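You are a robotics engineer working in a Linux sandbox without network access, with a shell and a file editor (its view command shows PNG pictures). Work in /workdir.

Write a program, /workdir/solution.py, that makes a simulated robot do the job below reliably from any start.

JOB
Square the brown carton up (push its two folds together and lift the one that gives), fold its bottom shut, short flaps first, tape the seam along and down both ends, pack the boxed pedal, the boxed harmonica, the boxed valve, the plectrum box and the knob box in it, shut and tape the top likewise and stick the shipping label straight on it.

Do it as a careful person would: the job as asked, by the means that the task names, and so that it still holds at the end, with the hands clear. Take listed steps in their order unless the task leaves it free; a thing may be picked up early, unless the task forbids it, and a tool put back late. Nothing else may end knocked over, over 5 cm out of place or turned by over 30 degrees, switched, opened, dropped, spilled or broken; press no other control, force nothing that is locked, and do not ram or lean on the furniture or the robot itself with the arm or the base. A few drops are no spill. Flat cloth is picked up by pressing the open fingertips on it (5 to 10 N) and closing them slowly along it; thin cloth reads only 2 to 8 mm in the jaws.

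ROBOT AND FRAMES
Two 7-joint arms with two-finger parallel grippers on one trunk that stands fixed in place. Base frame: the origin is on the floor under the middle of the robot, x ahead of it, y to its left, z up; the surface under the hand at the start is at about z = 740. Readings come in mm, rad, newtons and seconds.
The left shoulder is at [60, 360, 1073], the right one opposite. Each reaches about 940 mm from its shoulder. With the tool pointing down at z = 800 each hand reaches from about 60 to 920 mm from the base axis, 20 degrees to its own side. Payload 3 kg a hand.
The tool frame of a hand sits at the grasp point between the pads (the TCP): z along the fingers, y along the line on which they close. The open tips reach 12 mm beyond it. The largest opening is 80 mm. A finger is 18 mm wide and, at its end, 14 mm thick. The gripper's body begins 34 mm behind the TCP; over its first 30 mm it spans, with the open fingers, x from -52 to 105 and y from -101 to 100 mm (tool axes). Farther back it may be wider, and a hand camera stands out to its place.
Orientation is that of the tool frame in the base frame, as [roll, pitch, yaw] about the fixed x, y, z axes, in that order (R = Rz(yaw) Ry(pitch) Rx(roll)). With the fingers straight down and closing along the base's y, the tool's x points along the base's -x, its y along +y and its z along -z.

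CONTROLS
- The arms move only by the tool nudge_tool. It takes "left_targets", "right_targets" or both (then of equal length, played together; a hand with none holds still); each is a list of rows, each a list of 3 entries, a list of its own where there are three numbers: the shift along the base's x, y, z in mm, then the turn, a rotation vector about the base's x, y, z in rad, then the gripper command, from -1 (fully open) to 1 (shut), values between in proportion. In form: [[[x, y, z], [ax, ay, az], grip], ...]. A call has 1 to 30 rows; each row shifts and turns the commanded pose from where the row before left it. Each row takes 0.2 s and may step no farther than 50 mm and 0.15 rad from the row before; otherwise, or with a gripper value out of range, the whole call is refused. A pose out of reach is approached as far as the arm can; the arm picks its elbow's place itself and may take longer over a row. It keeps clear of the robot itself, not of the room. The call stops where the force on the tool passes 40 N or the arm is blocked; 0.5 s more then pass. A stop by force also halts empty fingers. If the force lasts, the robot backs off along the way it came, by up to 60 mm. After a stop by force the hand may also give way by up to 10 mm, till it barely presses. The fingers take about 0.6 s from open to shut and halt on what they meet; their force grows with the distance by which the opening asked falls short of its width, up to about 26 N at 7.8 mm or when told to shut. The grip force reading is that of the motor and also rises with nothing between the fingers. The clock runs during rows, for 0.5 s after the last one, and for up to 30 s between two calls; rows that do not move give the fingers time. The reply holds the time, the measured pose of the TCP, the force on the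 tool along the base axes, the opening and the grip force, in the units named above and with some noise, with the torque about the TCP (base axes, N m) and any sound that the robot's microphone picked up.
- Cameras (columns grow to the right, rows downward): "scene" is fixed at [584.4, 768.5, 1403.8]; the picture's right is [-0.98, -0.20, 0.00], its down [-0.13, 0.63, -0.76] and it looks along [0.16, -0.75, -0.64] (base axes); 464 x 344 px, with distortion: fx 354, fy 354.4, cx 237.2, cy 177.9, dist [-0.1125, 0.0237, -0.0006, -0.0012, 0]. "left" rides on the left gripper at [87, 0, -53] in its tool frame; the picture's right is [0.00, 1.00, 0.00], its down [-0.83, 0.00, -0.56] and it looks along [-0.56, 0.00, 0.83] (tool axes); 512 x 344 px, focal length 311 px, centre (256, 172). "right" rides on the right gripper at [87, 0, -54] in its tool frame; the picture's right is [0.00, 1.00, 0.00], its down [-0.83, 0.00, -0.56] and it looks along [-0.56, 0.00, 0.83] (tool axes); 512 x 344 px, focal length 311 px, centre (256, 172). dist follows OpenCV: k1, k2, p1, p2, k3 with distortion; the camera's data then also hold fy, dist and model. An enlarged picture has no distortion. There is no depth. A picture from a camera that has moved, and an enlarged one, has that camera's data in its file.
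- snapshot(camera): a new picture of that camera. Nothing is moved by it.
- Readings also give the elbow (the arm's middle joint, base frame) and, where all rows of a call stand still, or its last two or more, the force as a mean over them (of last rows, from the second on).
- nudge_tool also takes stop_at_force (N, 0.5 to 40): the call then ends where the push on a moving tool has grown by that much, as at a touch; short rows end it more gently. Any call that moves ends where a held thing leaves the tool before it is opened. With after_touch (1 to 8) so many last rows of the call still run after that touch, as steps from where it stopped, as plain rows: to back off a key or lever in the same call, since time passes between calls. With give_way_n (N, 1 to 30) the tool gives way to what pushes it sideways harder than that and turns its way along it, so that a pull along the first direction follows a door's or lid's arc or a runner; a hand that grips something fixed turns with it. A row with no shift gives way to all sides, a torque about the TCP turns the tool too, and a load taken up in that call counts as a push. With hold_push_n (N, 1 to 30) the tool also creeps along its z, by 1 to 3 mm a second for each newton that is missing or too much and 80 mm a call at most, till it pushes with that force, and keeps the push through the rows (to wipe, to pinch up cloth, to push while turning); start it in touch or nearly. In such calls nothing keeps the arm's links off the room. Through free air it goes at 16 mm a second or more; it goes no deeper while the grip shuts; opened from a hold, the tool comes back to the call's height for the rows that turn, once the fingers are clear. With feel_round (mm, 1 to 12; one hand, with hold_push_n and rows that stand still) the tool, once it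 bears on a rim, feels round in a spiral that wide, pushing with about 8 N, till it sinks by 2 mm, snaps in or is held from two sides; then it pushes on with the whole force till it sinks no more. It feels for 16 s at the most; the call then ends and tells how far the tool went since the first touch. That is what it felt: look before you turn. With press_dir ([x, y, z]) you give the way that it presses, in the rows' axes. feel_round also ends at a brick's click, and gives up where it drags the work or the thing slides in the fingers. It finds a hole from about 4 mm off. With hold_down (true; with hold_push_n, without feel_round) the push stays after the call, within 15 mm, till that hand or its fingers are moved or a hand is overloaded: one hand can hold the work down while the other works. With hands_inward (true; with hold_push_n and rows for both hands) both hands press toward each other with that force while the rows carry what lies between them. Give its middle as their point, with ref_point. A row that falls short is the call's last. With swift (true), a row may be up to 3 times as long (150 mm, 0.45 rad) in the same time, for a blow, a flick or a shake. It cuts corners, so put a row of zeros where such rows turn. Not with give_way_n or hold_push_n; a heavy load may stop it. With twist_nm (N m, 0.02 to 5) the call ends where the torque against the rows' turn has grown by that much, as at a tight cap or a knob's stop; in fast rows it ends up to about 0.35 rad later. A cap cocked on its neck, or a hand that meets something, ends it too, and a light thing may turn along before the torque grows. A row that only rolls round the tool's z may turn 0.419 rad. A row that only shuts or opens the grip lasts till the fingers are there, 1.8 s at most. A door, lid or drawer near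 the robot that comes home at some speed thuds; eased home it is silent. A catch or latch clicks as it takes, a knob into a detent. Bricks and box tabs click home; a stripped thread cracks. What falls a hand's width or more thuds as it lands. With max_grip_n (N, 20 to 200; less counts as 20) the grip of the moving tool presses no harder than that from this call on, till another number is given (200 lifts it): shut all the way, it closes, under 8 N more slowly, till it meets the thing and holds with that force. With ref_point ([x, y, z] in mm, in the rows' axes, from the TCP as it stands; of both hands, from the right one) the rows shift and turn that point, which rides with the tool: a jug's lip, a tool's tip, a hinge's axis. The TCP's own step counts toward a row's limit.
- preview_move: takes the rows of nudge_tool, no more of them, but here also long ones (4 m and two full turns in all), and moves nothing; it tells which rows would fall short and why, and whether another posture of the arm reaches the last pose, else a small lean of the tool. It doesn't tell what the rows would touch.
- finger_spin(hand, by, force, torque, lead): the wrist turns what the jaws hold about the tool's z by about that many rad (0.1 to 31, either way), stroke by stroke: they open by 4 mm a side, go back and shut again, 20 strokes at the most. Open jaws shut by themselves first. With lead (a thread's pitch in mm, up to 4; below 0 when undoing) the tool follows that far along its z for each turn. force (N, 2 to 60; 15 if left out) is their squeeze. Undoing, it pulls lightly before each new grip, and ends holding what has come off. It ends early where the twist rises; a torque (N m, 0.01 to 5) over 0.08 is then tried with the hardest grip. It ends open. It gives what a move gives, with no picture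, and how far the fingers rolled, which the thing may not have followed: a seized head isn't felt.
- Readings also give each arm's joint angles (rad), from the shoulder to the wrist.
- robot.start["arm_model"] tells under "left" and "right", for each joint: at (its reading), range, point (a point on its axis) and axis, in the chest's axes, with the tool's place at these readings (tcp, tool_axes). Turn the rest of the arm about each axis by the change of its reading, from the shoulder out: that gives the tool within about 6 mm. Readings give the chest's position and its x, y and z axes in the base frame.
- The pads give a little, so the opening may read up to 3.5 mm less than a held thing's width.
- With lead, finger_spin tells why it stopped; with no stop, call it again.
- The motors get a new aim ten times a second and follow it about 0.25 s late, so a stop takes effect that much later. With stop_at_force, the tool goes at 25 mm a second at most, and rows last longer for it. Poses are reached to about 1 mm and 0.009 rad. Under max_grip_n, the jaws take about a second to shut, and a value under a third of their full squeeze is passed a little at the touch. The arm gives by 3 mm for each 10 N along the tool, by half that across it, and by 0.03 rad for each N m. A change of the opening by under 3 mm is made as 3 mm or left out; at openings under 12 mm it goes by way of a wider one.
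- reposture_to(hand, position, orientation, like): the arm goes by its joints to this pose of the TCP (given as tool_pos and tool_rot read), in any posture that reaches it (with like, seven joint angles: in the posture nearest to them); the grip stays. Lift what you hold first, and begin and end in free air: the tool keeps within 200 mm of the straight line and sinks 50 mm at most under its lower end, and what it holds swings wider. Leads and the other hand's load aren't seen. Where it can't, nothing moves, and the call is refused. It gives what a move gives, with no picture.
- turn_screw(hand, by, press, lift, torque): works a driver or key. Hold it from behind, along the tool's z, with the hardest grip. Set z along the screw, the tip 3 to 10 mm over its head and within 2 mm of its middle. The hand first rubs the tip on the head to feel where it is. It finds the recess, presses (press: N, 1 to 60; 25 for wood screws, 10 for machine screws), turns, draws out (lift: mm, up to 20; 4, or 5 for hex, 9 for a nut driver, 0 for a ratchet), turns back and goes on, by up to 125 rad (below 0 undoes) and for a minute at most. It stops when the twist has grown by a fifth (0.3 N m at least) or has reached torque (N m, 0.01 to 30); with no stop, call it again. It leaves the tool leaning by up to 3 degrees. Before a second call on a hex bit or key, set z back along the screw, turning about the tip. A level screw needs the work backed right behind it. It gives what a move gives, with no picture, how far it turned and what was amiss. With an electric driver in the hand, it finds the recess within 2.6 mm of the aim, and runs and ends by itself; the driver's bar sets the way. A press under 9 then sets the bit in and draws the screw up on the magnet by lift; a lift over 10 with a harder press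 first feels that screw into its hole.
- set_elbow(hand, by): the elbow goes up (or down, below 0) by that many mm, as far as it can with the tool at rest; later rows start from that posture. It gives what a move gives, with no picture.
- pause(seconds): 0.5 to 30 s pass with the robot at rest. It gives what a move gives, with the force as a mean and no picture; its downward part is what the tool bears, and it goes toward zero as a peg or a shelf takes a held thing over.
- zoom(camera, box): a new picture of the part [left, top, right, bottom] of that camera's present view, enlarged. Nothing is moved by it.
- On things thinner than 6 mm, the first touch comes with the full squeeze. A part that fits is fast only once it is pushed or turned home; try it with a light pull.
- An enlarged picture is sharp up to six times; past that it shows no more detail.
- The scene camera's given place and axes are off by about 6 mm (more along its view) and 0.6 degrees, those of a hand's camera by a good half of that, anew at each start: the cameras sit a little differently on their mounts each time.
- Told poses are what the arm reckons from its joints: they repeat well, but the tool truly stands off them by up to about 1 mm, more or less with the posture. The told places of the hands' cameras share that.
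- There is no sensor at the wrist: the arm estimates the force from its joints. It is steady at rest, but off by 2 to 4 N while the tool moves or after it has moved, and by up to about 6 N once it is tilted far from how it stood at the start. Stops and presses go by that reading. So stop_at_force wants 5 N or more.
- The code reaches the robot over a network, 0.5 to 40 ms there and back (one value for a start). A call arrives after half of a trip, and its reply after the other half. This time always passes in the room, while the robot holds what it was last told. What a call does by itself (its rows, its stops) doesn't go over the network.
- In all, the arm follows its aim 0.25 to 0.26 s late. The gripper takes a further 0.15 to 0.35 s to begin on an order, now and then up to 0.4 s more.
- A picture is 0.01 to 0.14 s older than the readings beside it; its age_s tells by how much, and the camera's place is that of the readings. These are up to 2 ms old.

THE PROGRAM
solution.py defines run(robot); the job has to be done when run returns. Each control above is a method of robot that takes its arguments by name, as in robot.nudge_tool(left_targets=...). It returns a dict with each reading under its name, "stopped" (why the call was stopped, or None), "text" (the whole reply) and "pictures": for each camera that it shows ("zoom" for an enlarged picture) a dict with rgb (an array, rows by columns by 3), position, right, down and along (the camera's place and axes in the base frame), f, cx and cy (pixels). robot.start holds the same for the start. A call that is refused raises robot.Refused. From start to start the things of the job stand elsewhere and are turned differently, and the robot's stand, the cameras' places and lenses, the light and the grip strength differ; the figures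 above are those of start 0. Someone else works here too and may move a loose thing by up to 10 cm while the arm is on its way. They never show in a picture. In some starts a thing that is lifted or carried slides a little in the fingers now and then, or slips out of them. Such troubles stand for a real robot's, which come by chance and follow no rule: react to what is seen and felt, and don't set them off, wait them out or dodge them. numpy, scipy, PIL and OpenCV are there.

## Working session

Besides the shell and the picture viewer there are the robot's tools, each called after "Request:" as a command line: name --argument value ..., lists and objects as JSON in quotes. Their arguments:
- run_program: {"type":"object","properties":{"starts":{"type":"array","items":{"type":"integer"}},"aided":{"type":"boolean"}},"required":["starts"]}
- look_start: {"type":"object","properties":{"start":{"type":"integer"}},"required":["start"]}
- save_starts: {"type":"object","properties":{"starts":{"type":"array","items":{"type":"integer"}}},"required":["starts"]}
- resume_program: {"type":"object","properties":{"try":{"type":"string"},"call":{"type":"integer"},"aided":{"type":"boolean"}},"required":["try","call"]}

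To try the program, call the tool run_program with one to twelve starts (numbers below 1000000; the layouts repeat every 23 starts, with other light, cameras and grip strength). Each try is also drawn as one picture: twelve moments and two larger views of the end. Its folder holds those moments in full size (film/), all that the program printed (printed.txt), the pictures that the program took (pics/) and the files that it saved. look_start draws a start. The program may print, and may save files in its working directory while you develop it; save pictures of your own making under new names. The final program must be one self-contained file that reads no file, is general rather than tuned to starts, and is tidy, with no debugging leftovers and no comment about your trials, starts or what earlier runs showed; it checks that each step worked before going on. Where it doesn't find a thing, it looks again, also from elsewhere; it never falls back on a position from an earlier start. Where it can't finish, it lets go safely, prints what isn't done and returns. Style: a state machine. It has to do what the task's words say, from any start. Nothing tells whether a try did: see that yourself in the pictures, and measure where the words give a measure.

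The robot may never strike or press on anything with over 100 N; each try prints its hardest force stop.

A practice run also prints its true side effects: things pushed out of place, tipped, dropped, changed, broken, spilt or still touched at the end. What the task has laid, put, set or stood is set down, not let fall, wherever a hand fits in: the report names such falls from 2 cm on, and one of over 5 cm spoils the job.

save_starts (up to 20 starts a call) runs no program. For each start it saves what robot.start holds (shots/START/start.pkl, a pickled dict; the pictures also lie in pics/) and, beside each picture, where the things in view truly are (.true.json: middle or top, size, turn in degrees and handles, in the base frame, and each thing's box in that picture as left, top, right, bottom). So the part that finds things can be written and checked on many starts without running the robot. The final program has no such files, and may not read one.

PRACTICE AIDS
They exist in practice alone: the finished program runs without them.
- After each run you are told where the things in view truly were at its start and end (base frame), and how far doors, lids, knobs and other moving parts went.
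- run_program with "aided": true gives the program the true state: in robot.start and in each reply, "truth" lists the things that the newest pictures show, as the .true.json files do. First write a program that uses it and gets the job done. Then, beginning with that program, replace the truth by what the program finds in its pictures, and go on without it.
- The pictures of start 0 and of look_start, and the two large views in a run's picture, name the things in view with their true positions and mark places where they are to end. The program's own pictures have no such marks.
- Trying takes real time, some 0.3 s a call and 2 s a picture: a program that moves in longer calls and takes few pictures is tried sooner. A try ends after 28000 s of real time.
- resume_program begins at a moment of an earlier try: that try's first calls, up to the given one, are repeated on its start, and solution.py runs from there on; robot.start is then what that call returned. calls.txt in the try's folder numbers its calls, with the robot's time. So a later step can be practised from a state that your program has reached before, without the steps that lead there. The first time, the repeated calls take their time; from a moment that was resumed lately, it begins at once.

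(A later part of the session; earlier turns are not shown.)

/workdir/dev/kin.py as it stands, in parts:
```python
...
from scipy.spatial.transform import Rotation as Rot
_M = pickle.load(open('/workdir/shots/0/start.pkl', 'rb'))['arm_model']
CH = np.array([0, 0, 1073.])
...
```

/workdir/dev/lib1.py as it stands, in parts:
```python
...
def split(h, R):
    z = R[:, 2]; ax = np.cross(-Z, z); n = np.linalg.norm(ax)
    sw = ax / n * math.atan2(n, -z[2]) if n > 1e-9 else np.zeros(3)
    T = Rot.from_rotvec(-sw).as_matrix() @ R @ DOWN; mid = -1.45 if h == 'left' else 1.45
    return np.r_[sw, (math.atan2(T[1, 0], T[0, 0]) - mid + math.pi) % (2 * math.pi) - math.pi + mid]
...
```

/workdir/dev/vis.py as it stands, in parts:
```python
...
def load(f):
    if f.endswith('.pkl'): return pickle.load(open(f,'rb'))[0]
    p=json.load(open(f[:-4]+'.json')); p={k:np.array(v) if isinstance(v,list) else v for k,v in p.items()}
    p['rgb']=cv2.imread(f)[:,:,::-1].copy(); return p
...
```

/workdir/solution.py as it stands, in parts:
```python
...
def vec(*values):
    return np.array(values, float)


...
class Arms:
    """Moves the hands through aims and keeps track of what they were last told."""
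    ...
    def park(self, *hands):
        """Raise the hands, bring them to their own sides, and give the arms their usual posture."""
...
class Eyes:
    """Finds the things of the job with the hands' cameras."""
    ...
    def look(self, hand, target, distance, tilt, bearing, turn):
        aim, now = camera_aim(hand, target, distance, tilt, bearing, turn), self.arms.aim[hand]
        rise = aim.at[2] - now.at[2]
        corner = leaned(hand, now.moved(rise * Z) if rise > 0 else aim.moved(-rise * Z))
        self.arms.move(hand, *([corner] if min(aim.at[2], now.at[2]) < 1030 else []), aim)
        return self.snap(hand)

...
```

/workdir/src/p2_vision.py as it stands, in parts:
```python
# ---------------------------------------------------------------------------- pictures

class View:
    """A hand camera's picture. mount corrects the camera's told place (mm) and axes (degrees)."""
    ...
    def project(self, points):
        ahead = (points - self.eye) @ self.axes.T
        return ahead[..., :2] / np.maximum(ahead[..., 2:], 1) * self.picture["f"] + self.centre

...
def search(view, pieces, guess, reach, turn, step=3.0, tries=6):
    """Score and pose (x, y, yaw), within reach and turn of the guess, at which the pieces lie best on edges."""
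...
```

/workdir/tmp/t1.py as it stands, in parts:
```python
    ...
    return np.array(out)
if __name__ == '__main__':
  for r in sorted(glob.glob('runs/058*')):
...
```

Request:
run_program --starts '[0]' --aided true

```text
start 0: the program ran to its end; ended at 319 s after 131 calls; force stops 0; side effects: none; picture: runs/059_start0/film.png
truly, at the start (base frame, mm): brown carton middle [740.0, 44.0, 742.0], turned -88.0 degrees; boxed pedal middle [875.0, 295.0, 764.0], turned -90.0 degrees; brown carton inside top [695.0, 42.0, 818.0], turned -88.0 degrees; boxed harmonica middle [795.0, 295.0, 757.0], turned -90.0 degrees; boxed valve middle [725.0, 295.0, 759.0], turned -90.0 degrees; plectrum box middle [655.0, 337.0, 756.0], turned -90.0 degrees; knob box middle [655.0, 253.0, 758.0], turned -90.0 degrees; shipping label middle [774.0, -450.0, 815.0], turned -90.0 degrees; brown carton back bottom flap middle [657.0, -109.0, 751.0], turned to 0.0 degrees (shut 90.0, open 0.0); red tape gun middle [770.0, -290.0, 769.0], turned 0.0 degrees; brown carton back wall middle [745.0, -106.0, 751.0], turned to 178.0 degrees (shut 90.0, open 0.0); brown carton back top flap middle [834.0, -103.0, 751.0], turned to 0.0 degrees (shut 90.0, open 0.0); brown carton left bottom flap middle [654.0, 76.0, 748.0], turned to 0.0 degrees (shut 90.0, open 0.0); goods board middle [765.0, 295.0, 744.0], turned -90.0 degrees; brown carton front bottom flap middle [651.0, 40.0, 742.0], turned to 0.0 degrees (shut 90.0, open 0.0); label feeder middle [800.0, -450.0, 777.0], turned -90.0 degrees
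truly, at the end (base frame, mm): brown carton middle [824.0, 103.0, 899.0], turned -119.0 degrees; boxed pedal middle [875.0, 295.0, 764.0], turned -90.0 degrees; boxed harmonica middle [795.0, 295.0, 757.0], turned -90.0 degrees; boxed valve middle [725.0, 295.0, 759.0], turned -90.0 degrees; plectrum box middle [655.0, 337.0, 756.0], turned -90.0 degrees; knob box middle [655.0, 253.0, 758.0], turned -90.0 degrees; shipping label middle [774.0, -450.0, 815.0], turned -90.0 degrees; cress seedling middle [550.0, -670.0, 913.0], turned 80.0 degrees; brown carton front top flap middle [746.0, 146.0, 901.0], turned to -1.0 degrees (shut 90.0, open 0.0); kitchen scale tare button middle [844.0, 595.0, 899.0], slid to -0.0 (shut 0.0, open 2.0); label feeder middle [800.0, -450.0, 777.0], turned -90.0 degrees; brown carton left top flap middle [794.0, 225.0, 828.0], turned to 15.2 degrees (shut 90.0, open 0.0); goods board middle [765.0, 295.0, 744.0], turned -90.0 degrees; red tape gun middle [770.0, -290.0, 769.0], turned 0.0 degrees
truly, parts that move: brown carton back bottom flap turns from 90 (shut) to 0 (open) degrees: 0 at the start, 0 to 4.7 on the way, 1.2 at the end; brown carton back wall turns from 90 (shut) to 0 (open) degrees: 178 at the start, 45 to 178 on the way, 98.5 at the end; brown carton back top flap turns from 90 (shut) to 0 (open) degrees: 0 at the start, 0 to 1.5 on the way, 1.5 at the end; brown carton left bottom flap turns from 90 (shut) to 0 (open) degrees: 0 at the start, 0 to 0 on the way, 0 at the end; brown carton front bottom flap turns from 90 (shut) to 0 (open) degrees: 0 at the start, -0.1 to 0.1 on the way, 0.1 at the end; kitchen scale tare button slides from 0 (shut) to 2 (open) mm: -0 at the start, -0 to -0 on the way, -0 at the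 end; brown carton left wall turns from 90 (shut) to 0 (open) degrees: 2 at the start, 2 to 135 on the way, 81.5 at the end; brown carton left top flap turns from 90 (shut) to 0 (open) degrees: 0 at the start, 0 to 30.4 on the way, 15.2 at the end
[0] 0s survey
     see flat  744,-27,1.8 err 1.8,4.0,-0.2  
     see calibrate  744,-30,1.9  
     see table_edge  561  
     see board  767,296,-0.2  
     see calibrate  743,-31,2.1  
     see gun  806,-280,-0.0  
     see label  775,-451,-0.0  
[33] 60s align
     see flat  744,-30,1.8  
[42] 83s align
     see flat  727,-30,0.5  
[45] 88s square
     see carton  729,-25,-0.1,64 err 2.5,2.6,-0.1,-1.3  
[60] 131s overbend
     see carton  730,60,2.6,1.2 err 1.7,5.4,-0.4,3.4  
[77] 184s stand
stand: stopped in row 5 (left hand): the arm was blocked (hand on something outside); the commanded pose is now the measured one
[92] 221s stand
stand: stopped in row 4 (left hand): the arm was blocked (hand on something outside); the commanded pose is now the measured one
[105] 255s stand
stand: stopped in row 8 (left hand): the arm was blocked (hand on something outside); the commanded pose is now the measured one
[117] 286s stand
stand: stopped in row 8 (left hand): the arm was blocked (hand on something outside); the commanded pose is now the measured one
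Not done: fold the bottom, tape the bottom, turn the carton upright, pack the boxed pedal, pack the boxed harmonica, pack the boxed valve, pack the knob box, pack the plectrum box, fold the top, tape the top, stick the label on
```

```bash
cd /workdir; awk '$1>=35 && $1<=92' runs/059_start0/trace.txt | cut -c1-210 | sed 's/  */ /g'; ls runs/059_start0/pics | sed -n '7,12p'
```

```text
35 67s align:176 nud l[ 648 -32 1104] F[ 1 0 -3] o80.0 q[ 0.7 0.2 -0.1 1.9 -0.8 0.6 -1.9] 
37 73s align:186 nud l[740 84 769] F[ 2 0 -2] o0.0 q[ 0.5 0.9 -0.1 1.5 0. 0.6 -1.1] r[ 748 -147 773] F[ 0 0 -3] o0.0 q[ 0.4 0.9 -0.1 1.6 0.1 0.6 -1.3] 
38 74s align:188 nud l[740 85 764] F[ 2 -2 1] o0.0 q[ 0.5 0.9 -0.1 1.5 0. 0.6 -1.1] stopped in row 4 (left hand): the force on the tool changed by as much as was asked; the commanded p
39 75s align:188 nud r[ 748 -147 767] F[-1 0 0] o0.0 q[ 0.4 0.9 -0.1 1.6 0.1 0.6 -1.3] stopped in row 4 (right hand): the force on the tool changed by as much as was asked; the commanded 
40 77s align:191 nud l[727 85 764] F[5 0 2] o0.0 q[ 0.5 0.9 -0.1 1.5 0. 0.6 -1.2] r[ 728 -146 767] F[ 2 -3 2] o0.0 q[ 0.4 0.9 -0.1 1.7 0.1 0.5 -1.3] 
41 79s align:192 nud l[726 85 910] F[ 1 0 -1] o0.0 q[ 0.5 0.6 -0.1 1.6 -0. 0.8 -1.2] r[ 726 -146 913] F[-1 0 -2] o0.0 q[ 0.4 0.6 -0.1 1.7 0.1 0.7 -1.3] 
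42 83s align:193 nud r[ 501 -419 1080] F[-2 -1 -2] o79.6 q[ 0.3 -0.3 -0.4 2.4 -0.1 1.1 -0. ] 
43 87s align:176 nud l[ 633 -29 1107] F[ 1 1 -1] o79.6 q[ 0.7 0.2 -0. 1.9 -0.8 0.6 -1.9] 
44 88s align:176 nud l[ 633 -30 1107] F[ 0 -1 -2] o79.6 q[ 0.7 0.2 -0. 1.9 -0.8 0.6 -1.9] 
46 95s square:209 nud l[725 170 780] F[3 0 0] o39.6 q[ 0.3 0.8 -0. 1.6 0.2 0.7 -1.5] r[ 709 -230 782] F[-2 -1 -1] o0.0 q[ 0.3 0.7 -0.1 1.9 0.1 0.2 -1.4] 
47 96s square:210 nud l[725 170 755] F[0 1 1] o39.6 q[ 0.3 0.9 -0. 1.6 0.2 0.6 -1.5] r[ 709 -230 757] F[-1 -1 -3] o0.0 q[ 0.3 0.8 -0.1 1.9 0.1 0.2 -1.4] 
48 99s square:213 nud l[728 164 755] F[ 1 24 1] o39.6 q[ 0.3 0.9 -0. 1.6 0.2 0.6 -1.5] r[ 710 -224 757] F[ -2 -27 1] o0.0 q[ 0.4 0.8 -0.1 1.9 0.1 0.2 -1.4] 
49 102s square:214 nud l[728 164 755] F[ 1 25 1] o39.6 q[ 0.3 0.9 -0. 1.6 0.2 0.6 -1.5] r[ 710 -222 778] F[ -2 -26 -2] o0.0 q[ 0.4 0.7 -0.2 1.9 0.1 0.3 -1.4] 
50 106s square:215 nud l[726 166 754] F[3 7 0] o39.6 q[ 0.3 0.9 0. 1.6 0.2 0.6 -1.5] r[ 710 -152 882] F[-1 -6 -2] o0.0 q[ 0.5 0.6 -0.2 1.9 0.1 0.5 -1.3] 
51 115s square:216 pau l[726 166 754] F[2 7 0] o39.6 q[ 0.3 0.9 0. 1.6 0.2 0.6 -1.5] r[ 709 -152 882] F[-1 -6 -2] o0.0 q[ 0.5 0.6 -0.2 1.9 0.1 0.5 -1.3] 
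52 118s square:217 nud r[ 710 -234 815] F[-1 2 -2] o0.0 q[ 0.4 0.6 -0.2 2. 0.1 0.3 -1.5] 
53 119s square:218 nud l[724 186 939] F[ 2 2 -2] o39.6 q[ 0.3 0.5 -0. 1.7 0.2 0.9 -1.5] r[ 710 -245 939] F[-1 0 -2] o0.0 q[ 0.4 0.4 -0.2 2. 0.1 0.5 -1.4] 
54 123s see_carton:135 nud r[ 502 -420 1080] F[-1 -2 -1] o79.6 q[ 0.3 -0.3 -0.4 2.4 -0.1 1.1 -0. ] 
55 126s see_carton:136 nud l[ 690 13 1116] F[ 0 -2 -1] o79.6 q[ 0.6 0.7 -0.1 1. -0.3 1.6 -0.9] 
56 128s see_carton:136 nud l[ 689 11 1116] F[ 2 1 -1] o79.6 q[ 0.6 0.7 -0.1 1. -0.3 1.6 -0.9] 
58 130s see_carton:136 nud l[ 594 94 1062] F[ 3 -2 -1] o79.6 q[ 0.5 0.1 -0.1 2.1 0.1 0.8 -0.3] 
59 131s see_carton:136 nud l[ 594 94 1062] F[ 3 -1 -1] o79.6 q[ 0.5 0.1 -0.1 2.1 0.1 0.8 -0.3] 
61 136s overbend:242 nud l[509 104 940] F[-1 0 -1] o0.0 q[ 0.6 0.1 -0.1 2.3 0. 0.7 0.5] r[ 720 -291 882] F[-2 0 0] o0.0 q[ 0.3 0.6 -0.2 1.8 0.1 0.8 -1.5] 
62 140s overbend:243 nud l[611 5 765] F[-1 -1 -2] o0.0 q[ 1.7 1.5 -1.1 2.1 -0.2 -0.4 1.8] 
63 141s overbend:244 nud l[612 5 757] F[ 1 -1 0] o0.0 q[ 1.7 1.5 -1.1 2.1 -0.1 -0.4 1.7] stopped in row 5 (left hand): the force on the tool changed by as much as was asked; the commanded p
64 142s overbend:246 nud l[611 4 757] F[ 1 1 13] o0.0 q[ 1.7 1.5 -1.1 2.1 -0.1 -0.4 1.6] 
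65 144s overbend:247 nud r[ 720 -230 812] F[-2 -2 -2] o0.0 q[ 0.3 0.7 -0.1 1.7 0.1 0.7 -1.4] 
66 151s overbend:248 nud r[720 -17 876] F[-2 -3 -1] o0.0 q[ 0.4 0.8 0.1 1.5 0.3 0.8 -1.4] 
67 153s overbend:248 nud r[723 26 855] F[ -5 -13 13] o0.0 q[ 0.3 0.9 0.2 1.4 0.5 0.7 -1.5] 
68 165s overbend:249 pau l[611 4 757] F[ 2 0 13] o0.0 q[ 1.7 1.5 -1.1 2.1 -0.1 -0.4 1.6] r[723 27 854] F[ -4 -11 13] o0.0 q[ 0.3 0.9 0.2 1.4 0.5 0.7 -1.5] 
69 170s overbend:250 nud r[ 719 -146 961] F[-1 -1 -4] o0.0 q[ 0.4 0.6 -0.1 1.6 0.1 1. -1.3] 
70 172s overbend:251 nud l[498 44 940] F[ 2 -1 0] o0.0 q[ 1. 0.2 -0.3 2.2 0.1 0.7 0.6] 
71 175s see_carton:135 nud r[ 501 -419 1080] F[ 1 0 -3] o80.0 q[ 0.3 -0.3 -0.4 2.4 -0.1 1.1 -0. ] 
72 179s see_carton:136 nud l[ 705 64 1117] F[1 0 0] o79.6 q[ 0.7 0.7 -0.3 1. -0.2 1.6 -1.1] 
73 181s see_carton:136 nud l[ 703 62 1120] F[ 1 1 -2] o79.6 q[ 0.7 0.7 -0.3 1. -0.2 1.6 -1.1] 
75 183s see_carton:136 nud l[ 595 155 1064] F[ 2 -1 1] o79.6 q[ 0.7 -0. -0.4 2.1 0.1 0.8 -0.4] 
76 184s see_carton:136 nud l[ 595 155 1063] F[ 2 -1 2] o79.6 q[ 0.7 0. -0.4 2.1 0.1 0.8 -0.4] 
78 187s stand:285 nud l[ 499 419 1081] F[ 2 0 -1] o79.6 q[ 0.4 -0.4 -0.5 2.4 -0.2 1.1 0. ] 
79 189s stand:285 rep l[ 500 420 1080] F[ 2 -2 0] o79.6 q[-0. -0.3 -0.1 2.4 -0. 1.1 -0.1] r[ 501 -419 1080] F[ 0 0 -1] o80.0 q[ 0.3 -0.3 -0.4 2.4 -0.1 1.1 -0. ] 
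80 192s tumble:267 nud l[ 707 232 1018] F[1 1 1] o39.6 q[-0.1 0.5 -0. 1.8 1.5 1.4 0.2] r[ 724 -113 1018] F[-3 -2 -2] o40.0 q[ 0.2 0.6 -0.2 1.7 1.6 1.4 0.3] 
81 194s tumble:268 nud l[707 208 858] F[1 3 1] o39.6 q[-0.1 0.8 0. 1.7 1.5 1.4 -0. ] r[723 -89 858] F[-3 -1 -3] o40.0 q[ 0.2 0.9 -0.1 1.6 1.7 1.4 0.1] 
82 196s tumble:270 nud l[710 187 858] F[-1 12 2] o39.6 q[-0.1 0.8 0.1 1.7 1.6 1.3 -0. ] r[723 -68 858] F[ -3 -12 -1] o40.0 q[ 0.3 0.9 -0.1 1.6 1.7 1.3 0.1] 
83 199s tumble:275 nud l[733 189 928] F[ 0 11 -1] o39.6 q[-0.1 0.7 0.1 1.7 1.5 1.3 0.1] r[735 -66 929] F[-3 -9 -4] o40.0 q[ 0.3 0.8 -0.1 1.6 1.7 1.3 0.2] 
84 205s tumble:277 nud l[734 189 929] F[2 9 0] o39.6 q[-0.1 0.9 0. 1.4 1.3 1.7 1.8] r[735 -66 929] F[ -3 -10 -2] o40.0 q[ 0.2 0.9 -0.1 1.3 1.5 1.6 1.8] 
85 207s tumble:278 nud l[753 188 887] F[ 1 12 4] o39.6 q[-0.1 1.1 0. 1.2 1.3 1.7 1.8] r[753 -67 880] F[ -3 -10 -1] o39.8 q[ 0.2 1.1 -0.1 1.2 1.5 1.6 1.8] 
86 208s tumble:279 nud l[751 190 889] F[1 0 0] o39.6 q[-0. 1.1 -0. 1.2 1.3 1.7 1.8] r[752 -76 880] F[-3 0 -2] o40.0 q[ 0.2 1.1 -0.1 1.2 1.5 1.6 1.8] stopped in row 5 (left hand): the arm was blocke
87 209s back_off:108 nud l[751 192 890] F[1 0 2] o39.6 q[-0.1 1.1 -0. 1.2 1.3 1.7 1.8] stopped in row 2 (left hand): the arm was blocked; the commanded pose is now the measured one
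88 211s back_off:108 nud r[754 -90 941] F[-5 -1 -4] o40.0 q[ 0.2 1. -0.1 1.3 1.5 1.6 1.9] 
89 212s recover:119 nud l[ 738 203 1004] F[2 2 1] o79.6 q[ 0.2 0.8 -0.4 1.4 1.5 1.8 2.1] r[ 744 -103 1003] F[-3 0 -4] o80.0 q[ 0.3 0.8 -0.3 1.4 1.6 1.7 2.1] 
90 214s recover:119 nud l[ 705 233 1014] F[ 2 3 -1] o79.6 q[ 0.4 0.4 -0.5 2. 1.6 1.3 2.1] r[ 712 -145 1012] F[-1 -1 -2] o80.0 q[ 0.5 0.4 -0.4 1.9 1.7 1.1 2. ] 
91 218s recover:119 rep l[ 500 420 1080] F[ 4 -1 0] o79.6 q[-0. -0.3 -0.1 2.4 -0. 1.1 -0.1] r[ 712 -145 1013] F[-2 -1 -3] o80.0 q[ 0.5 0.4 -0.4 1.9 1.7 1.1 2. ] 
92 221s recover:119 rep l[ 500 420 1080] F[ 1 -1 0] o79.6 q[-0. -0.3 -0.1 2.4 -0. 1.1 -0.1] r[ 500 -420 1080] F[ 0 0 -2] o80.0 q[-0. -0.3 -0.1 2.4 -0. 1.1 -0.1] 
005_left.json
005_left.png
009_left.json
009_left.png
012_left.json
012_left.png
```

View /workdir/runs/059_start0/film.png

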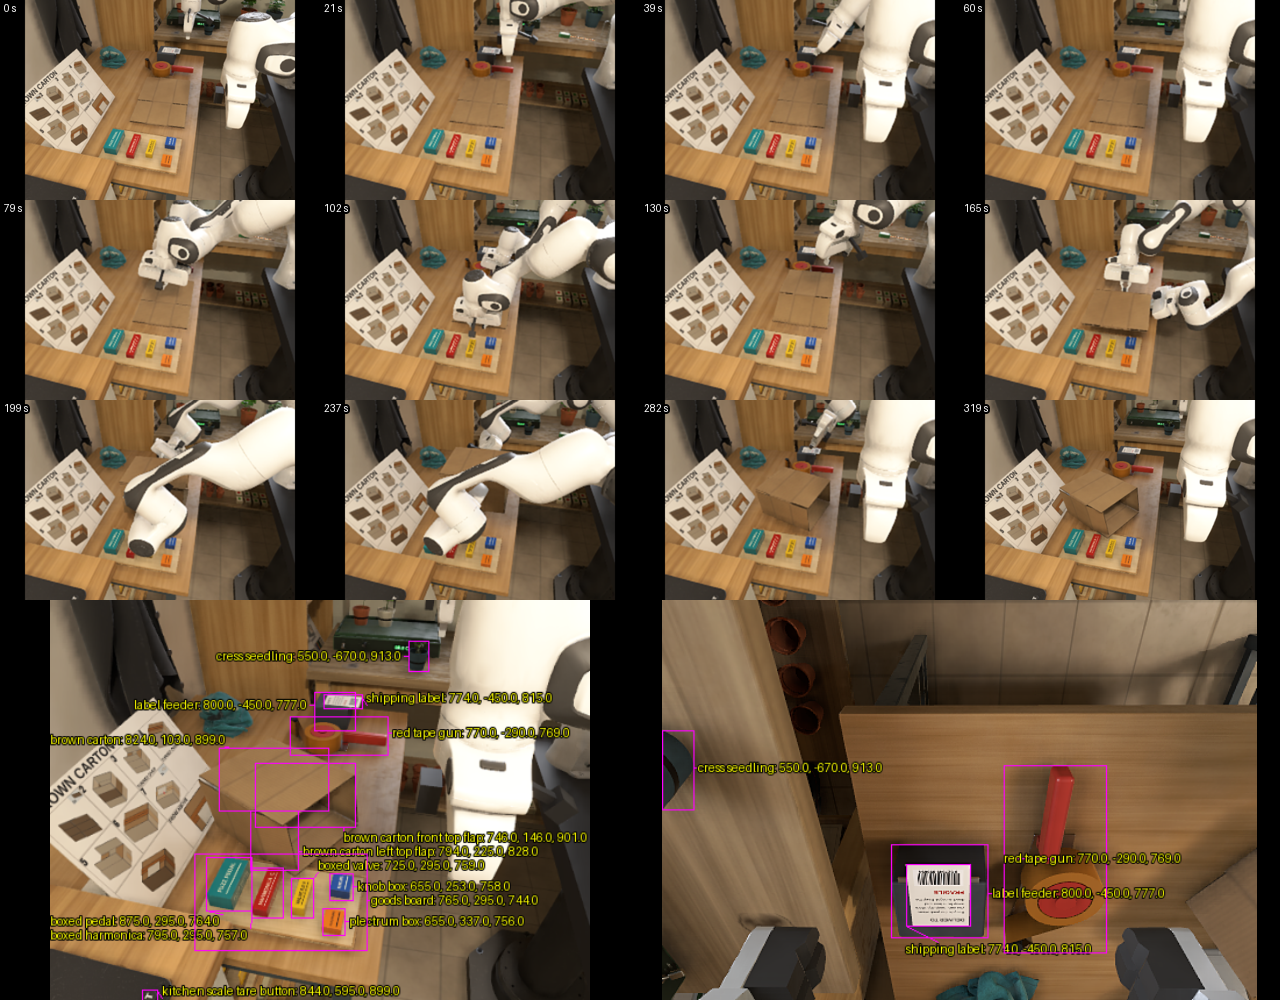

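```bash
cd /workdir; for d in runs/057* runs/058* runs/059*; do echo $d $(stat -c %y $d/solution.py $d/film.png $d/calls.txt | cut -c12-19) $(tail -1 $d/calls.txt); done; stat -c %y dev/e31.py dev/e30.py| cut -c12-19; python3 - <<'E'
import re,numpy as np
from numpy import array
for l in open('/workdir/runs/059_start0/vision.txt'): print(re.search(r"'name': '(\w+)'",l)[1], re.search(r"'cpu': ([\d.]+)",l)[1][:4], end='; ')
E
python3 - <<'E'
import pickle,glob,numpy as np
exec(open('/workdir/src/p1_geometry.py').read()); exec(open('/workdir/src/p2_vision.py').read())
ims=[]
for s in (0,3,9,12):
    row=[]
    for n in ('left_side','right_side'):
        d=pickle.load(open(f'/workdir/runs/058_start{s}/{n}.pkl','rb')); row.append(d['pic']['rgb'][:,:,::-1]); 
    ims.append(np.vstack(row))
cv2.imwrite('/workdir/tmp/a.png',cv2.resize(np.hstack(ims),None,fx=.7,fy=.7,interpolation=cv2.INTER_AREA))
E
```

```text
runs/057_start0 10:19:59 00:00:00 00:00:00 406 800.6 s nudge_tool
runs/058_start0 10:35:41 00:00:00 00:00:00 48 64.0 s nudge_tool
runs/058_start12 10:35:39 00:00:00 00:00:00 48 64.0 s nudge_tool
runs/058_start3 10:35:42 00:00:00 00:00:00 48 65.9 s nudge_tool
runs/058_start9 10:35:41 00:00:00 00:00:00 48 64.3 s nudge_tool
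runs/059_start0 11:18:37 00:00:00 00:00:00 131 319.5 s nudge_tool
10:34:45
10:19:23
flat 2.08; calibrate 0.40; board 2.87; calibrate 0.51; gun 0.59; label 1.21; flat 1.73; flat 2.44; carton 1.27; carton 1.01; 
```

View /workdir/tmp/a.png

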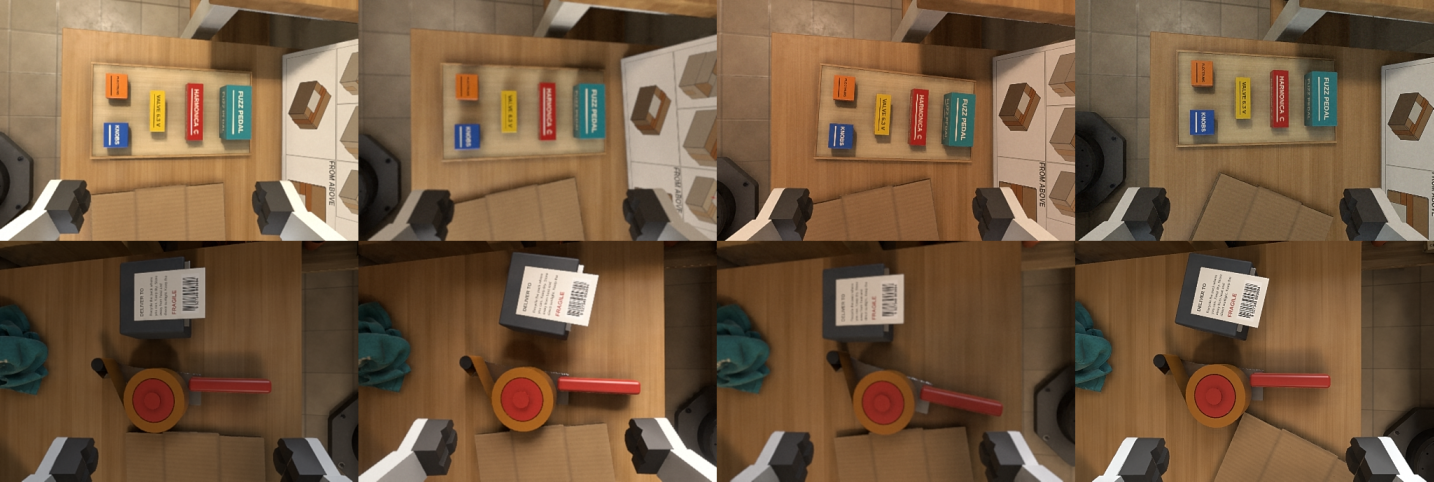

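```bash
cd /workdir; cat > tmp/rect.py <<'E'
import pickle,glob,numpy as np,json
exec(open('/workdir/src/p1_geometry.py').read()); exec(open('/workdir/src/p2_vision.py').read())
def rect(p,z,x0,x1,y0,y1,k=1):
    v=View(p,np.zeros(6)); X_,Y_=np.meshgrid(np.arange(x0,x1,k),np.arange(y1,y0,-k)); P=np.dstack([X_,Y_,np.full(X_.shape,z)]).astype(float); px=v.project(P).astype(np.float32)
    im=cv2.remap(p['rgb'][:,:,::-1].copy(),px,None,cv2.INTER_LINEAR)
    for x in range(x0,x1,100): cv2.line(im,((x-x0)//k,0),((x-x0)//k,8),(0,255,255)); cv2.putText(im,str(x),((x-x0)//k,20),0,.4,(0,255,255))
    for y in range(y0,y1,50): cv2.line(im,(0,(y1-y)//k),(8,(y1-y)//k),(0,255,255)); cv2.putText(im,str(y),(10,(y1-y)//k+4),0,.4,(0,255,255))
    return im
if __name__=='__main__':
    st=pickle.load(open('/workdir/shots/0/start.pkl','rb'))['pictures']; ld=lambda n: pickle.load(open(f'/workdir/runs/058_start0/{n}.pkl','rb'))['pic']
    a=np.hstack([rect(p,875,500,1000,350,650) for p in (ld('left_side'),st['left'],ld('pedal'))])
    b=np.hstack([rect(p,875,400,900,-700,-400) for p in (ld('label'),st['right'],st['scene'])])
    cv2.imwrite('/workdir/tmp/a.png',np.vstack([a,b]))
E
python3 tmp/rect.py; python3 - <<'E'
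import json,glob
for s in (0,3,9,12,21):
    for f in glob.glob(f'/workdir/shots/{s}/pics/*scene*.true.json'):
        T=json.load(open(f)); T=T if isinstance(T,list) else T.get('things',T)
        print(s,[(t['name'][:14],t.get('centre'),t.get('foot_top_z')) for t in T if not any(k in t['name'] for k in ('carton','box','gun','label','board'))])
E
```

```text
0 []
3 []
9 []
12 []
21 []
```

View /workdir/tmp/a.png

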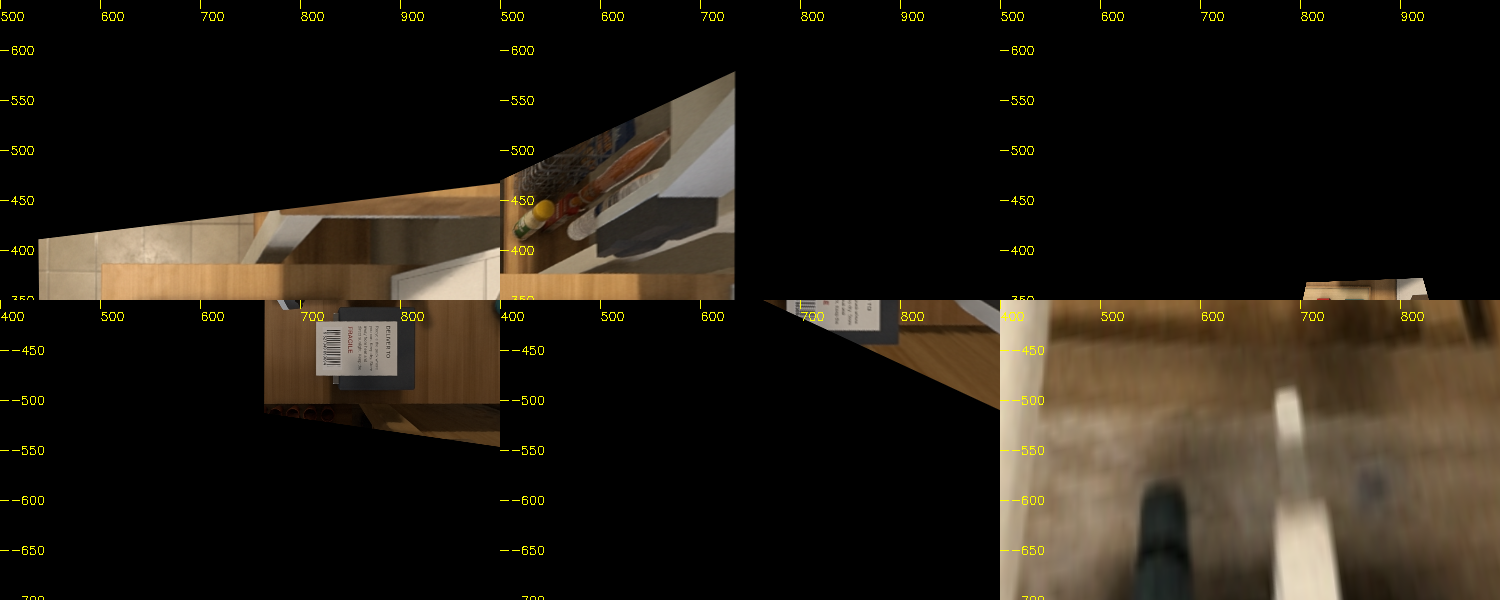

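```bash
cd /workdir; cat src/p[1-4]*.py > solution.py; cat >> solution.py <<'E'
def run(robot):
    import pickle
    arms=Arms(robot); eyes=Eyes(arms); arms.park(); out={}
    for h,s,y in (('left',1,470),('right',-1,-540)):
        for n,(b,t,dx) in enumerate(((-90,22,0),(0,25,0),(-90,2,0))):
            out[h,n]=eyes.look(h,vec(730,y,860),380,t,b*s,-90*s if b else 0).picture
        arms.park(h)
    pickle.dump(out,open('b.pkl','wb'))
E
```

```text
(no output)
```

Request:
run_program --starts '[0,12,19,4]' --aided true

```text
start 0: the program ran to its end; ended at 38 s after 21 calls; force stops 0; side effects: none; picture: runs/060_start0/film.png
truly, at the start (base frame, mm): brown carton middle [740.0, 44.0, 742.0], turned -88.0 degrees; boxed pedal middle [875.0, 295.0, 764.0], turned -90.0 degrees; brown carton inside top [695.0, 42.0, 818.0], turned -88.0 degrees; boxed harmonica middle [795.0, 295.0, 757.0], turned -90.0 degrees; boxed valve middle [725.0, 295.0, 759.0], turned -90.0 degrees; plectrum box middle [655.0, 337.0, 756.0], turned -90.0 degrees; knob box middle [655.0, 253.0, 758.0], turned -90.0 degrees; shipping label middle [774.0, -450.0, 815.0], turned -90.0 degrees; brown carton back bottom flap middle [657.0, -109.0, 751.0], turned to 0.0 degrees (shut 90.0, open 0.0); red tape gun middle [770.0, -290.0, 769.0], turned 0.0 degrees; brown carton back wall middle [745.0, -106.0, 751.0], turned to 178.0 degrees (shut 90.0, open 0.0); brown carton back top flap middle [834.0, -103.0, 751.0], turned to 0.0 degrees (shut 90.0, open 0.0); brown carton left bottom flap middle [654.0, 76.0, 748.0], turned to 0.0 degrees (shut 90.0, open 0.0); goods board middle [765.0, 295.0, 744.0], turned -90.0 degrees; brown carton front bottom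 flap middle [651.0, 40.0, 742.0], turned to 0.0 degrees (shut 90.0, open 0.0); label feeder middle [800.0, -450.0, 777.0], turned -90.0 degrees
truly, at the end (base frame, mm): brown carton middle [740.0, 44.0, 742.0], turned -88.0 degrees; boxed pedal middle [875.0, 295.0, 764.0], turned -90.0 degrees; brown carton inside top [695.0, 42.0, 818.0], turned -88.0 degrees; boxed harmonica middle [795.0, 295.0, 757.0], turned -90.0 degrees; boxed valve middle [725.0, 295.0, 759.0], turned -90.0 degrees; plectrum box middle [655.0, 337.0, 756.0], turned -90.0 degrees; knob box middle [655.0, 253.0, 758.0], turned -90.0 degrees; shipping label middle [774.0, -450.0, 815.0], turned -90.0 degrees; cress seedling middle [550.0, -670.0, 913.0], turned 80.0 degrees; kitchen scale tare button middle [844.0, 595.0, 899.0], slid to -0.0 (shut 0.0, open 2.0); label feeder middle [800.0, -450.0, 777.0], turned -90.0 degrees; goods board middle [765.0, 295.0, 744.0], turned -90.0 degrees; red tape gun middle [770.0, -290.0, 769.0], turned 0.0 degrees
truly, parts that move: brown carton back bottom flap turns from 90 (shut) to 0 (open) degrees: 0 at the start, 0 to 0 on the way, 0 at the end; brown carton back wall turns from 90 (shut) to 0 (open) degrees: 178 at the start, 178 to 178 on the way, 178 at the end; brown carton back top flap turns from 90 (shut) to 0 (open) degrees: 0 at the start, 0 to 0 on the way, 0 at the end; brown carton left bottom flap turns from 90 (shut) to 0 (open) degrees: 0 at the start, 0 to 0 on the way, 0 at the end; brown carton front bottom flap turns from 90 (shut) to 0 (open) degrees: 0 at the start, 0 to 0 on the way, 0 at the end; kitchen scale tare button slides from 0 (shut) to 2 (open) mm: -0 at the start, -0 to -0 on the way, -0 at the end; brown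 carton left wall turns from 90 (shut) to 0 (open) degrees: 2 at the start, 2 to 2 on the way, 2 at the end; brown carton left top flap turns from 90 (shut) to 0 (open) degrees: 0 at the start, 0 to 0 on the way, 0 at the end

start 12: the program ran to its end; ended at 36 s after 21 calls; force stops 0; side effects: none; picture: runs/060_start12/film.png
truly, at the start (base frame, mm): brown carton middle [703.0, -59.0, 742.0], turned -114.0 degrees; boxed pedal middle [820.0, 224.0, 764.0], turned -90.0 degrees; brown carton inside top [662.0, -41.0, 818.0], turned -114.0 degrees; boxed harmonica middle [740.0, 224.0, 757.0], turned -90.0 degrees; boxed valve middle [670.0, 223.0, 759.0], turned -90.0 degrees; plectrum box middle [600.0, 265.0, 756.0], turned -90.0 degrees; knob box middle [600.0, 181.0, 758.0], turned -90.0 degrees; shipping label middle [724.0, -541.0, 815.0], turned -104.0 degrees; brown carton back wall middle [642.0, -196.0, 751.0], turned to 178.0 degrees (shut 90.0, open 0.0); brown carton back top flap middle [723.0, -232.0, 751.0], turned to 0.0 degrees (shut 90.0, open 0.0); red tape gun middle [720.0, -390.0, 769.0], turned 0.0 degrees; brown carton back bottom flap middle [561.0, -161.0, 751.0], turned to 0.0 degrees (shut 90.0, open 0.0); brown carton front top flap middle [784.0, -95.0, 742.0], turned to 0.0 degrees (shut 90.0, open 0.0); goods board middle [710.0, 224.0, 744.0], turned -90.0 degrees; brown carton front bottom flap middle [621.0, -23.0, 742.0], turned to 0.0 degrees (shut 90.0, open 0.0); brown carton left wall middle [717.0, -27.0, 748.0], turned to 2.0 degrees (shut 90.0, open 0.0)
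truly, at the end (base frame, mm): brown carton middle [703.0, -59.0, 742.0], turned -114.0 degrees; boxed pedal middle [820.0, 224.0, 764.0], turned -90.0 degrees; brown carton inside top [662.0, -41.0, 818.0], turned -114.0 degrees; boxed harmonica middle [740.0, 224.0, 757.0], turned -90.0 degrees; boxed valve middle [670.0, 223.0, 759.0], turned -90.0 degrees; plectrum box middle [600.0, 265.0, 756.0], turned -90.0 degrees; knob box middle [600.0, 181.0, 758.0], turned -90.0 degrees; shipping label middle [724.0, -541.0, 815.0], turned -104.0 degrees; kitchen scale tare button middle [794.0, 495.0, 899.0], slid to -0.0 (shut 0.0, open 2.0); cress seedling middle [500.0, -770.0, 913.0], turned 80.0 degrees; red tape gun middle [720.0, -390.0, 769.0], turned 0.0 degrees; brown carton right wall middle [628.0, -229.0, 744.0], turned to 2.0 degrees (shut 90.0, open 0.0); brown carton right bottom flap middle [550.0, -194.0, 744.0], turned to -0.0 degrees (shut 90.0, open 0.0); label feeder middle [749.0, -547.0, 777.0], turned -104.0 degrees; brown carton back wall middle [642.0, -196.0, 751.0], turned to 178.0 degrees (shut 90.0, open 0.0); brown carton back bottom flap middle [561.0, -161.0, 751.0], turned to 0.0 degrees (shut 90.0, open 0.0)
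truly, parts that move: brown carton back wall turns from 90 (shut) to 0 (open) degrees: 178 at the start, 178 to 178 on the way, 178 at the end; brown carton back top flap turns from 90 (shut) to 0 (open) degrees: 0 at the start, 0 to 0 on the way, 0 at the end; brown carton back bottom flap turns from 90 (shut) to 0 (open) degrees: 0 at the start, 0 to 0 on the way, 0 at the end; brown carton front top flap turns from 90 (shut) to 0 (open) degrees: 0 at the start, 0 to 0 on the way, 0 at the end; brown carton front bottom flap turns from 90 (shut) to 0 (open) degrees: 0 at the start, 0 to 0 on the way, 0 at the end; brown carton left wall turns from 90 (shut) to 0 (open) degrees: 2 at the start, 2 to 2 on the way, 2 at the end; kitchen scale tare button slides from 0 (shut) to 2 (open) mm: -0 at the start, -0 to -0 on the way, -0 at the end; toaster browning dial turns from 0 (shut) to 250 (open) degrees: 100 at the start, 100 to 100 on the way, 100 at the end

start 19: the program ran to its end; ended at 36 s after 21 calls; force stops 0; side effects: none; picture: runs/060_start19/film.png
truly, at the start (base frame, mm): brown carton middle [728.0, 106.0, 742.0], turned -93.0 degrees; boxed pedal middle [837.0, 327.0, 764.0], turned -99.0 degrees; brown carton inside top [683.0, 108.0, 818.0], turned -93.0 degrees; boxed harmonica middle [758.0, 340.0, 757.0], turned -99.0 degrees; boxed valve middle [689.0, 351.0, 759.0], turned -99.0 degrees; plectrum box middle [626.0, 404.0, 756.0], turned -99.0 degrees; knob box middle [613.0, 321.0, 758.0], turned -99.0 degrees; shipping label middle [817.0, -418.0, 815.0], turned -68.0 degrees; red tape gun middle [770.0, -240.0, 769.0], turned 0.0 degrees; brown carton back wall middle [719.0, -44.0, 751.0], turned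 to 178.0 degrees (shut 90.0, open 0.0); brown carton back bottom flap middle [630.0, -39.0, 751.0], turned to 0.0 degrees (shut 90.0, open 0.0); brown carton back top flap middle [807.0, -49.0, 751.0], turned to 0.0 degrees (shut 90.0, open 0.0); label feeder middle [841.0, -408.0, 777.0], turned -68.0 degrees; goods board middle [728.0, 345.0, 744.0], turned -99.0 degrees; brown carton front bottom flap middle [639.0, 111.0, 742.0], turned to 0.0 degrees (shut 90.0, open 0.0); brown carton front top flap middle [816.0, 100.0, 742.0], turned to 0.0 degrees (shut 90.0, open 0.0)
truly, at the end (base frame, mm): brown carton middle [728.0, 106.0, 742.0], turned -93.0 degrees; boxed pedal middle [837.0, 327.0, 764.0], turned -99.0 degrees; brown carton inside top [683.0, 108.0, 818.0], turned -93.0 degrees; boxed harmonica middle [758.0, 340.0, 757.0], turned -99.0 degrees; boxed valve middle [689.0, 351.0, 759.0], turned -99.0 degrees; plectrum box middle [626.0, 404.0, 756.0], turned -99.0 degrees; knob box middle [613.0, 321.0, 758.0], turned -99.0 degrees; shipping label middle [817.0, -418.0, 815.0], turned -68.0 degrees; cress seedling middle [550.0, -620.0, 913.0], turned 80.0 degrees; moisture meter middle [219.0, -618.0, 873.0], turned 170.0 degrees; goods board middle [728.0, 345.0, 744.0], turned -99.0 degrees; heated propagator warmth selector middle [750.0, -721.0, 894.0], turned to 0.0 degrees (shut 0.0, open 150.0)
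truly, parts that move: brown carton back wall turns from 90 (shut) to 0 (open) degrees: 178 at the start, 178 to 178 on the way, 178 at the end; brown carton back bottom flap turns from 90 (shut) to 0 (open) degrees: 0 at the start, 0 to 0 on the way, 0 at the end; brown carton back top flap turns from 90 (shut) to 0 (open) degrees: 0 at the start, 0 to 0 on the way, 0 at the end; brown carton front bottom flap turns from 90 (shut) to 0 (open) degrees: 0 at the start, 0 to 0 on the way, 0 at the end; brown carton front top flap turns from 90 (shut) to 0 (open) degrees: 0 at the start, 0 to 0 on the way, 0 at the end; kitchen scale tare button slides from 0 (shut) to 2 (open) mm: -0 at the start, -0 to -0 on the way, -0 at the end; brown carton left wall turns from 90 (shut) to 0 (open) degrees: 2 at the start, 2 to 2 on the way, 2 at the end; brown carton left bottom flap turns from 90 (shut) to 0 (open) degrees: 0 at the start, 0 to 0 on the way, 0 at the end

start 4: the program ran to its end; ended at 36 s after 21 calls; force stops 0; side effects: none; picture: runs/060_start4/film.png
truly, at the start (base frame, mm): brown carton middle [722.0, 151.0, 742.0], turned -97.0 degrees; boxed pedal middle [809.0, 396.0, 764.0], turned -88.0 degrees; brown carton inside top [678.0, 157.0, 818.0], turned -97.0 degrees; boxed harmonica middle [729.0, 393.0, 757.0], turned -88.0 degrees; boxed valve middle [659.0, 391.0, 759.0], turned -88.0 degrees; plectrum box middle [588.0, 430.0, 756.0], turned -88.0 degrees; knob box middle [591.0, 346.0, 758.0], turned -88.0 degrees; shipping label middle [667.0, -343.0, 815.0], turned -102.0 degrees; brown carton right bottom flap middle [615.0, -22.0, 744.0], turned to -0.0 degrees (shut 90.0, open 0.0); brown carton back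 bottom flap middle [616.0, 14.0, 751.0], turned to 0.0 degrees (shut 90.0, open 0.0); red tape gun middle [715.0, -184.0, 769.0], turned -6.0 degrees; brown carton back wall middle [704.0, 3.0, 751.0], turned to 178.0 degrees (shut 90.0, open 0.0); goods board middle [699.0, 392.0, 744.0], turned -88.0 degrees; brown carton left bottom flap middle [642.0, 197.0, 748.0], turned to 0.0 degrees (shut 90.0, open 0.0); brown carton back top flap middle [792.0, -8.0, 751.0], turned to 0.0 degrees (shut 90.0, open 0.0); label feeder middle [693.0, -348.0, 777.0], turned -102.0 degrees
truly, at the end (base frame, mm): brown carton middle [722.0, 151.0, 742.0], turned -97.0 degrees; boxed pedal middle [809.0, 396.0, 764.0], turned -88.0 degrees; brown carton inside top [678.0, 157.0, 818.0], turned -97.0 degrees; boxed harmonica middle [729.0, 393.0, 757.0], turned -88.0 degrees; boxed valve middle [659.0, 391.0, 759.0], turned -88.0 degrees; plectrum box middle [588.0, 430.0, 756.0], turned -88.0 degrees; knob box middle [591.0, 346.0, 758.0], turned -88.0 degrees; shipping label middle [667.0, -343.0, 815.0], turned -102.0 degrees; cress seedling middle [500.0, -570.0, 913.0], turned 80.0 degrees; label feeder middle [693.0, -348.0, 777.0], turned -102.0 degrees; heated propagator warmth selector middle [700.0, -671.0, 894.0], turned to 0.0 degrees (shut 0.0, open 150.0); goods board middle [699.0, 392.0, 744.0], turned -88.0 degrees; heated propagator lamp switch middle [780.0, -664.0, 885.0], turned to -0.0 degrees (shut 0.0, open 48.0); brown carton left bottom flap middle [642.0, 197.0, 748.0], turned to 0.0 degrees (shut 90.0, open 0.0); kitchen scale tare button middle [794.0, 695.0, 899.0], slid to -0.0 (shut 0.0, open 2.0); brown carton front bottom flap middle [634.0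, 162.0, 742.0], turned to 0.0 degrees (shut 90.0, open 0.0)
truly, parts that move: brown carton right bottom flap turns from 90 (shut) to 0 (open) degrees: -0 at the start, -0 to -0 on the way, -0 at the end; brown carton back bottom flap turns from 90 (shut) to 0 (open) degrees: 0 at the start, 0 to 0 on the way, 0 at the end; brown carton back wall turns from 90 (shut) to 0 (open) degrees: 178 at the start, 178 to 178 on the way, 178 at the end; brown carton left bottom flap turns from 90 (shut) to 0 (open) degrees: 0 at the start, 0 to 0 on the way, 0 at the end; brown carton back top flap turns from 90 (shut) to 0 (open) degrees: 0 at the start, 0 to 0 on the way, 0 at the end; kitchen scale tare button slides from 0 (shut) to 2 (open) mm: -0 at the start, -0 to -0 on the way, -0 at the end; brown carton front bottom flap turns from 90 (shut) to 0 (open) degrees: 0 at the start, 0 to 0 on the way, 0 at the end; brown carton left wall turns from 90 (shut) to 0 (open) degrees: 2 at the start, 2 to 2 on the way, 2 at the end
```

```bash
cd /workdir; cat > tmp/t6.py <<'E'
exec(open('/workdir/tmp/rect.py').read().split("if __name__")[0])
import sys; z=int(sys.argv[1]); B=pickle.load(open(glob.glob('/workdir/runs/060_start%s'%sys.argv[2])[0]+'/b.pkl','rb'))
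cv2.imwrite('/workdir/tmp/a.png',np.vstack([np.hstack([rect(B['left',n],z,500,950,350,650) for n in range(3)]),np.hstack([rect(B['right',n],z,500,950,-700,-400) for n in range(3)])]))
E
python3 tmp/t6.py 875 0
```

```text
(no output)
```

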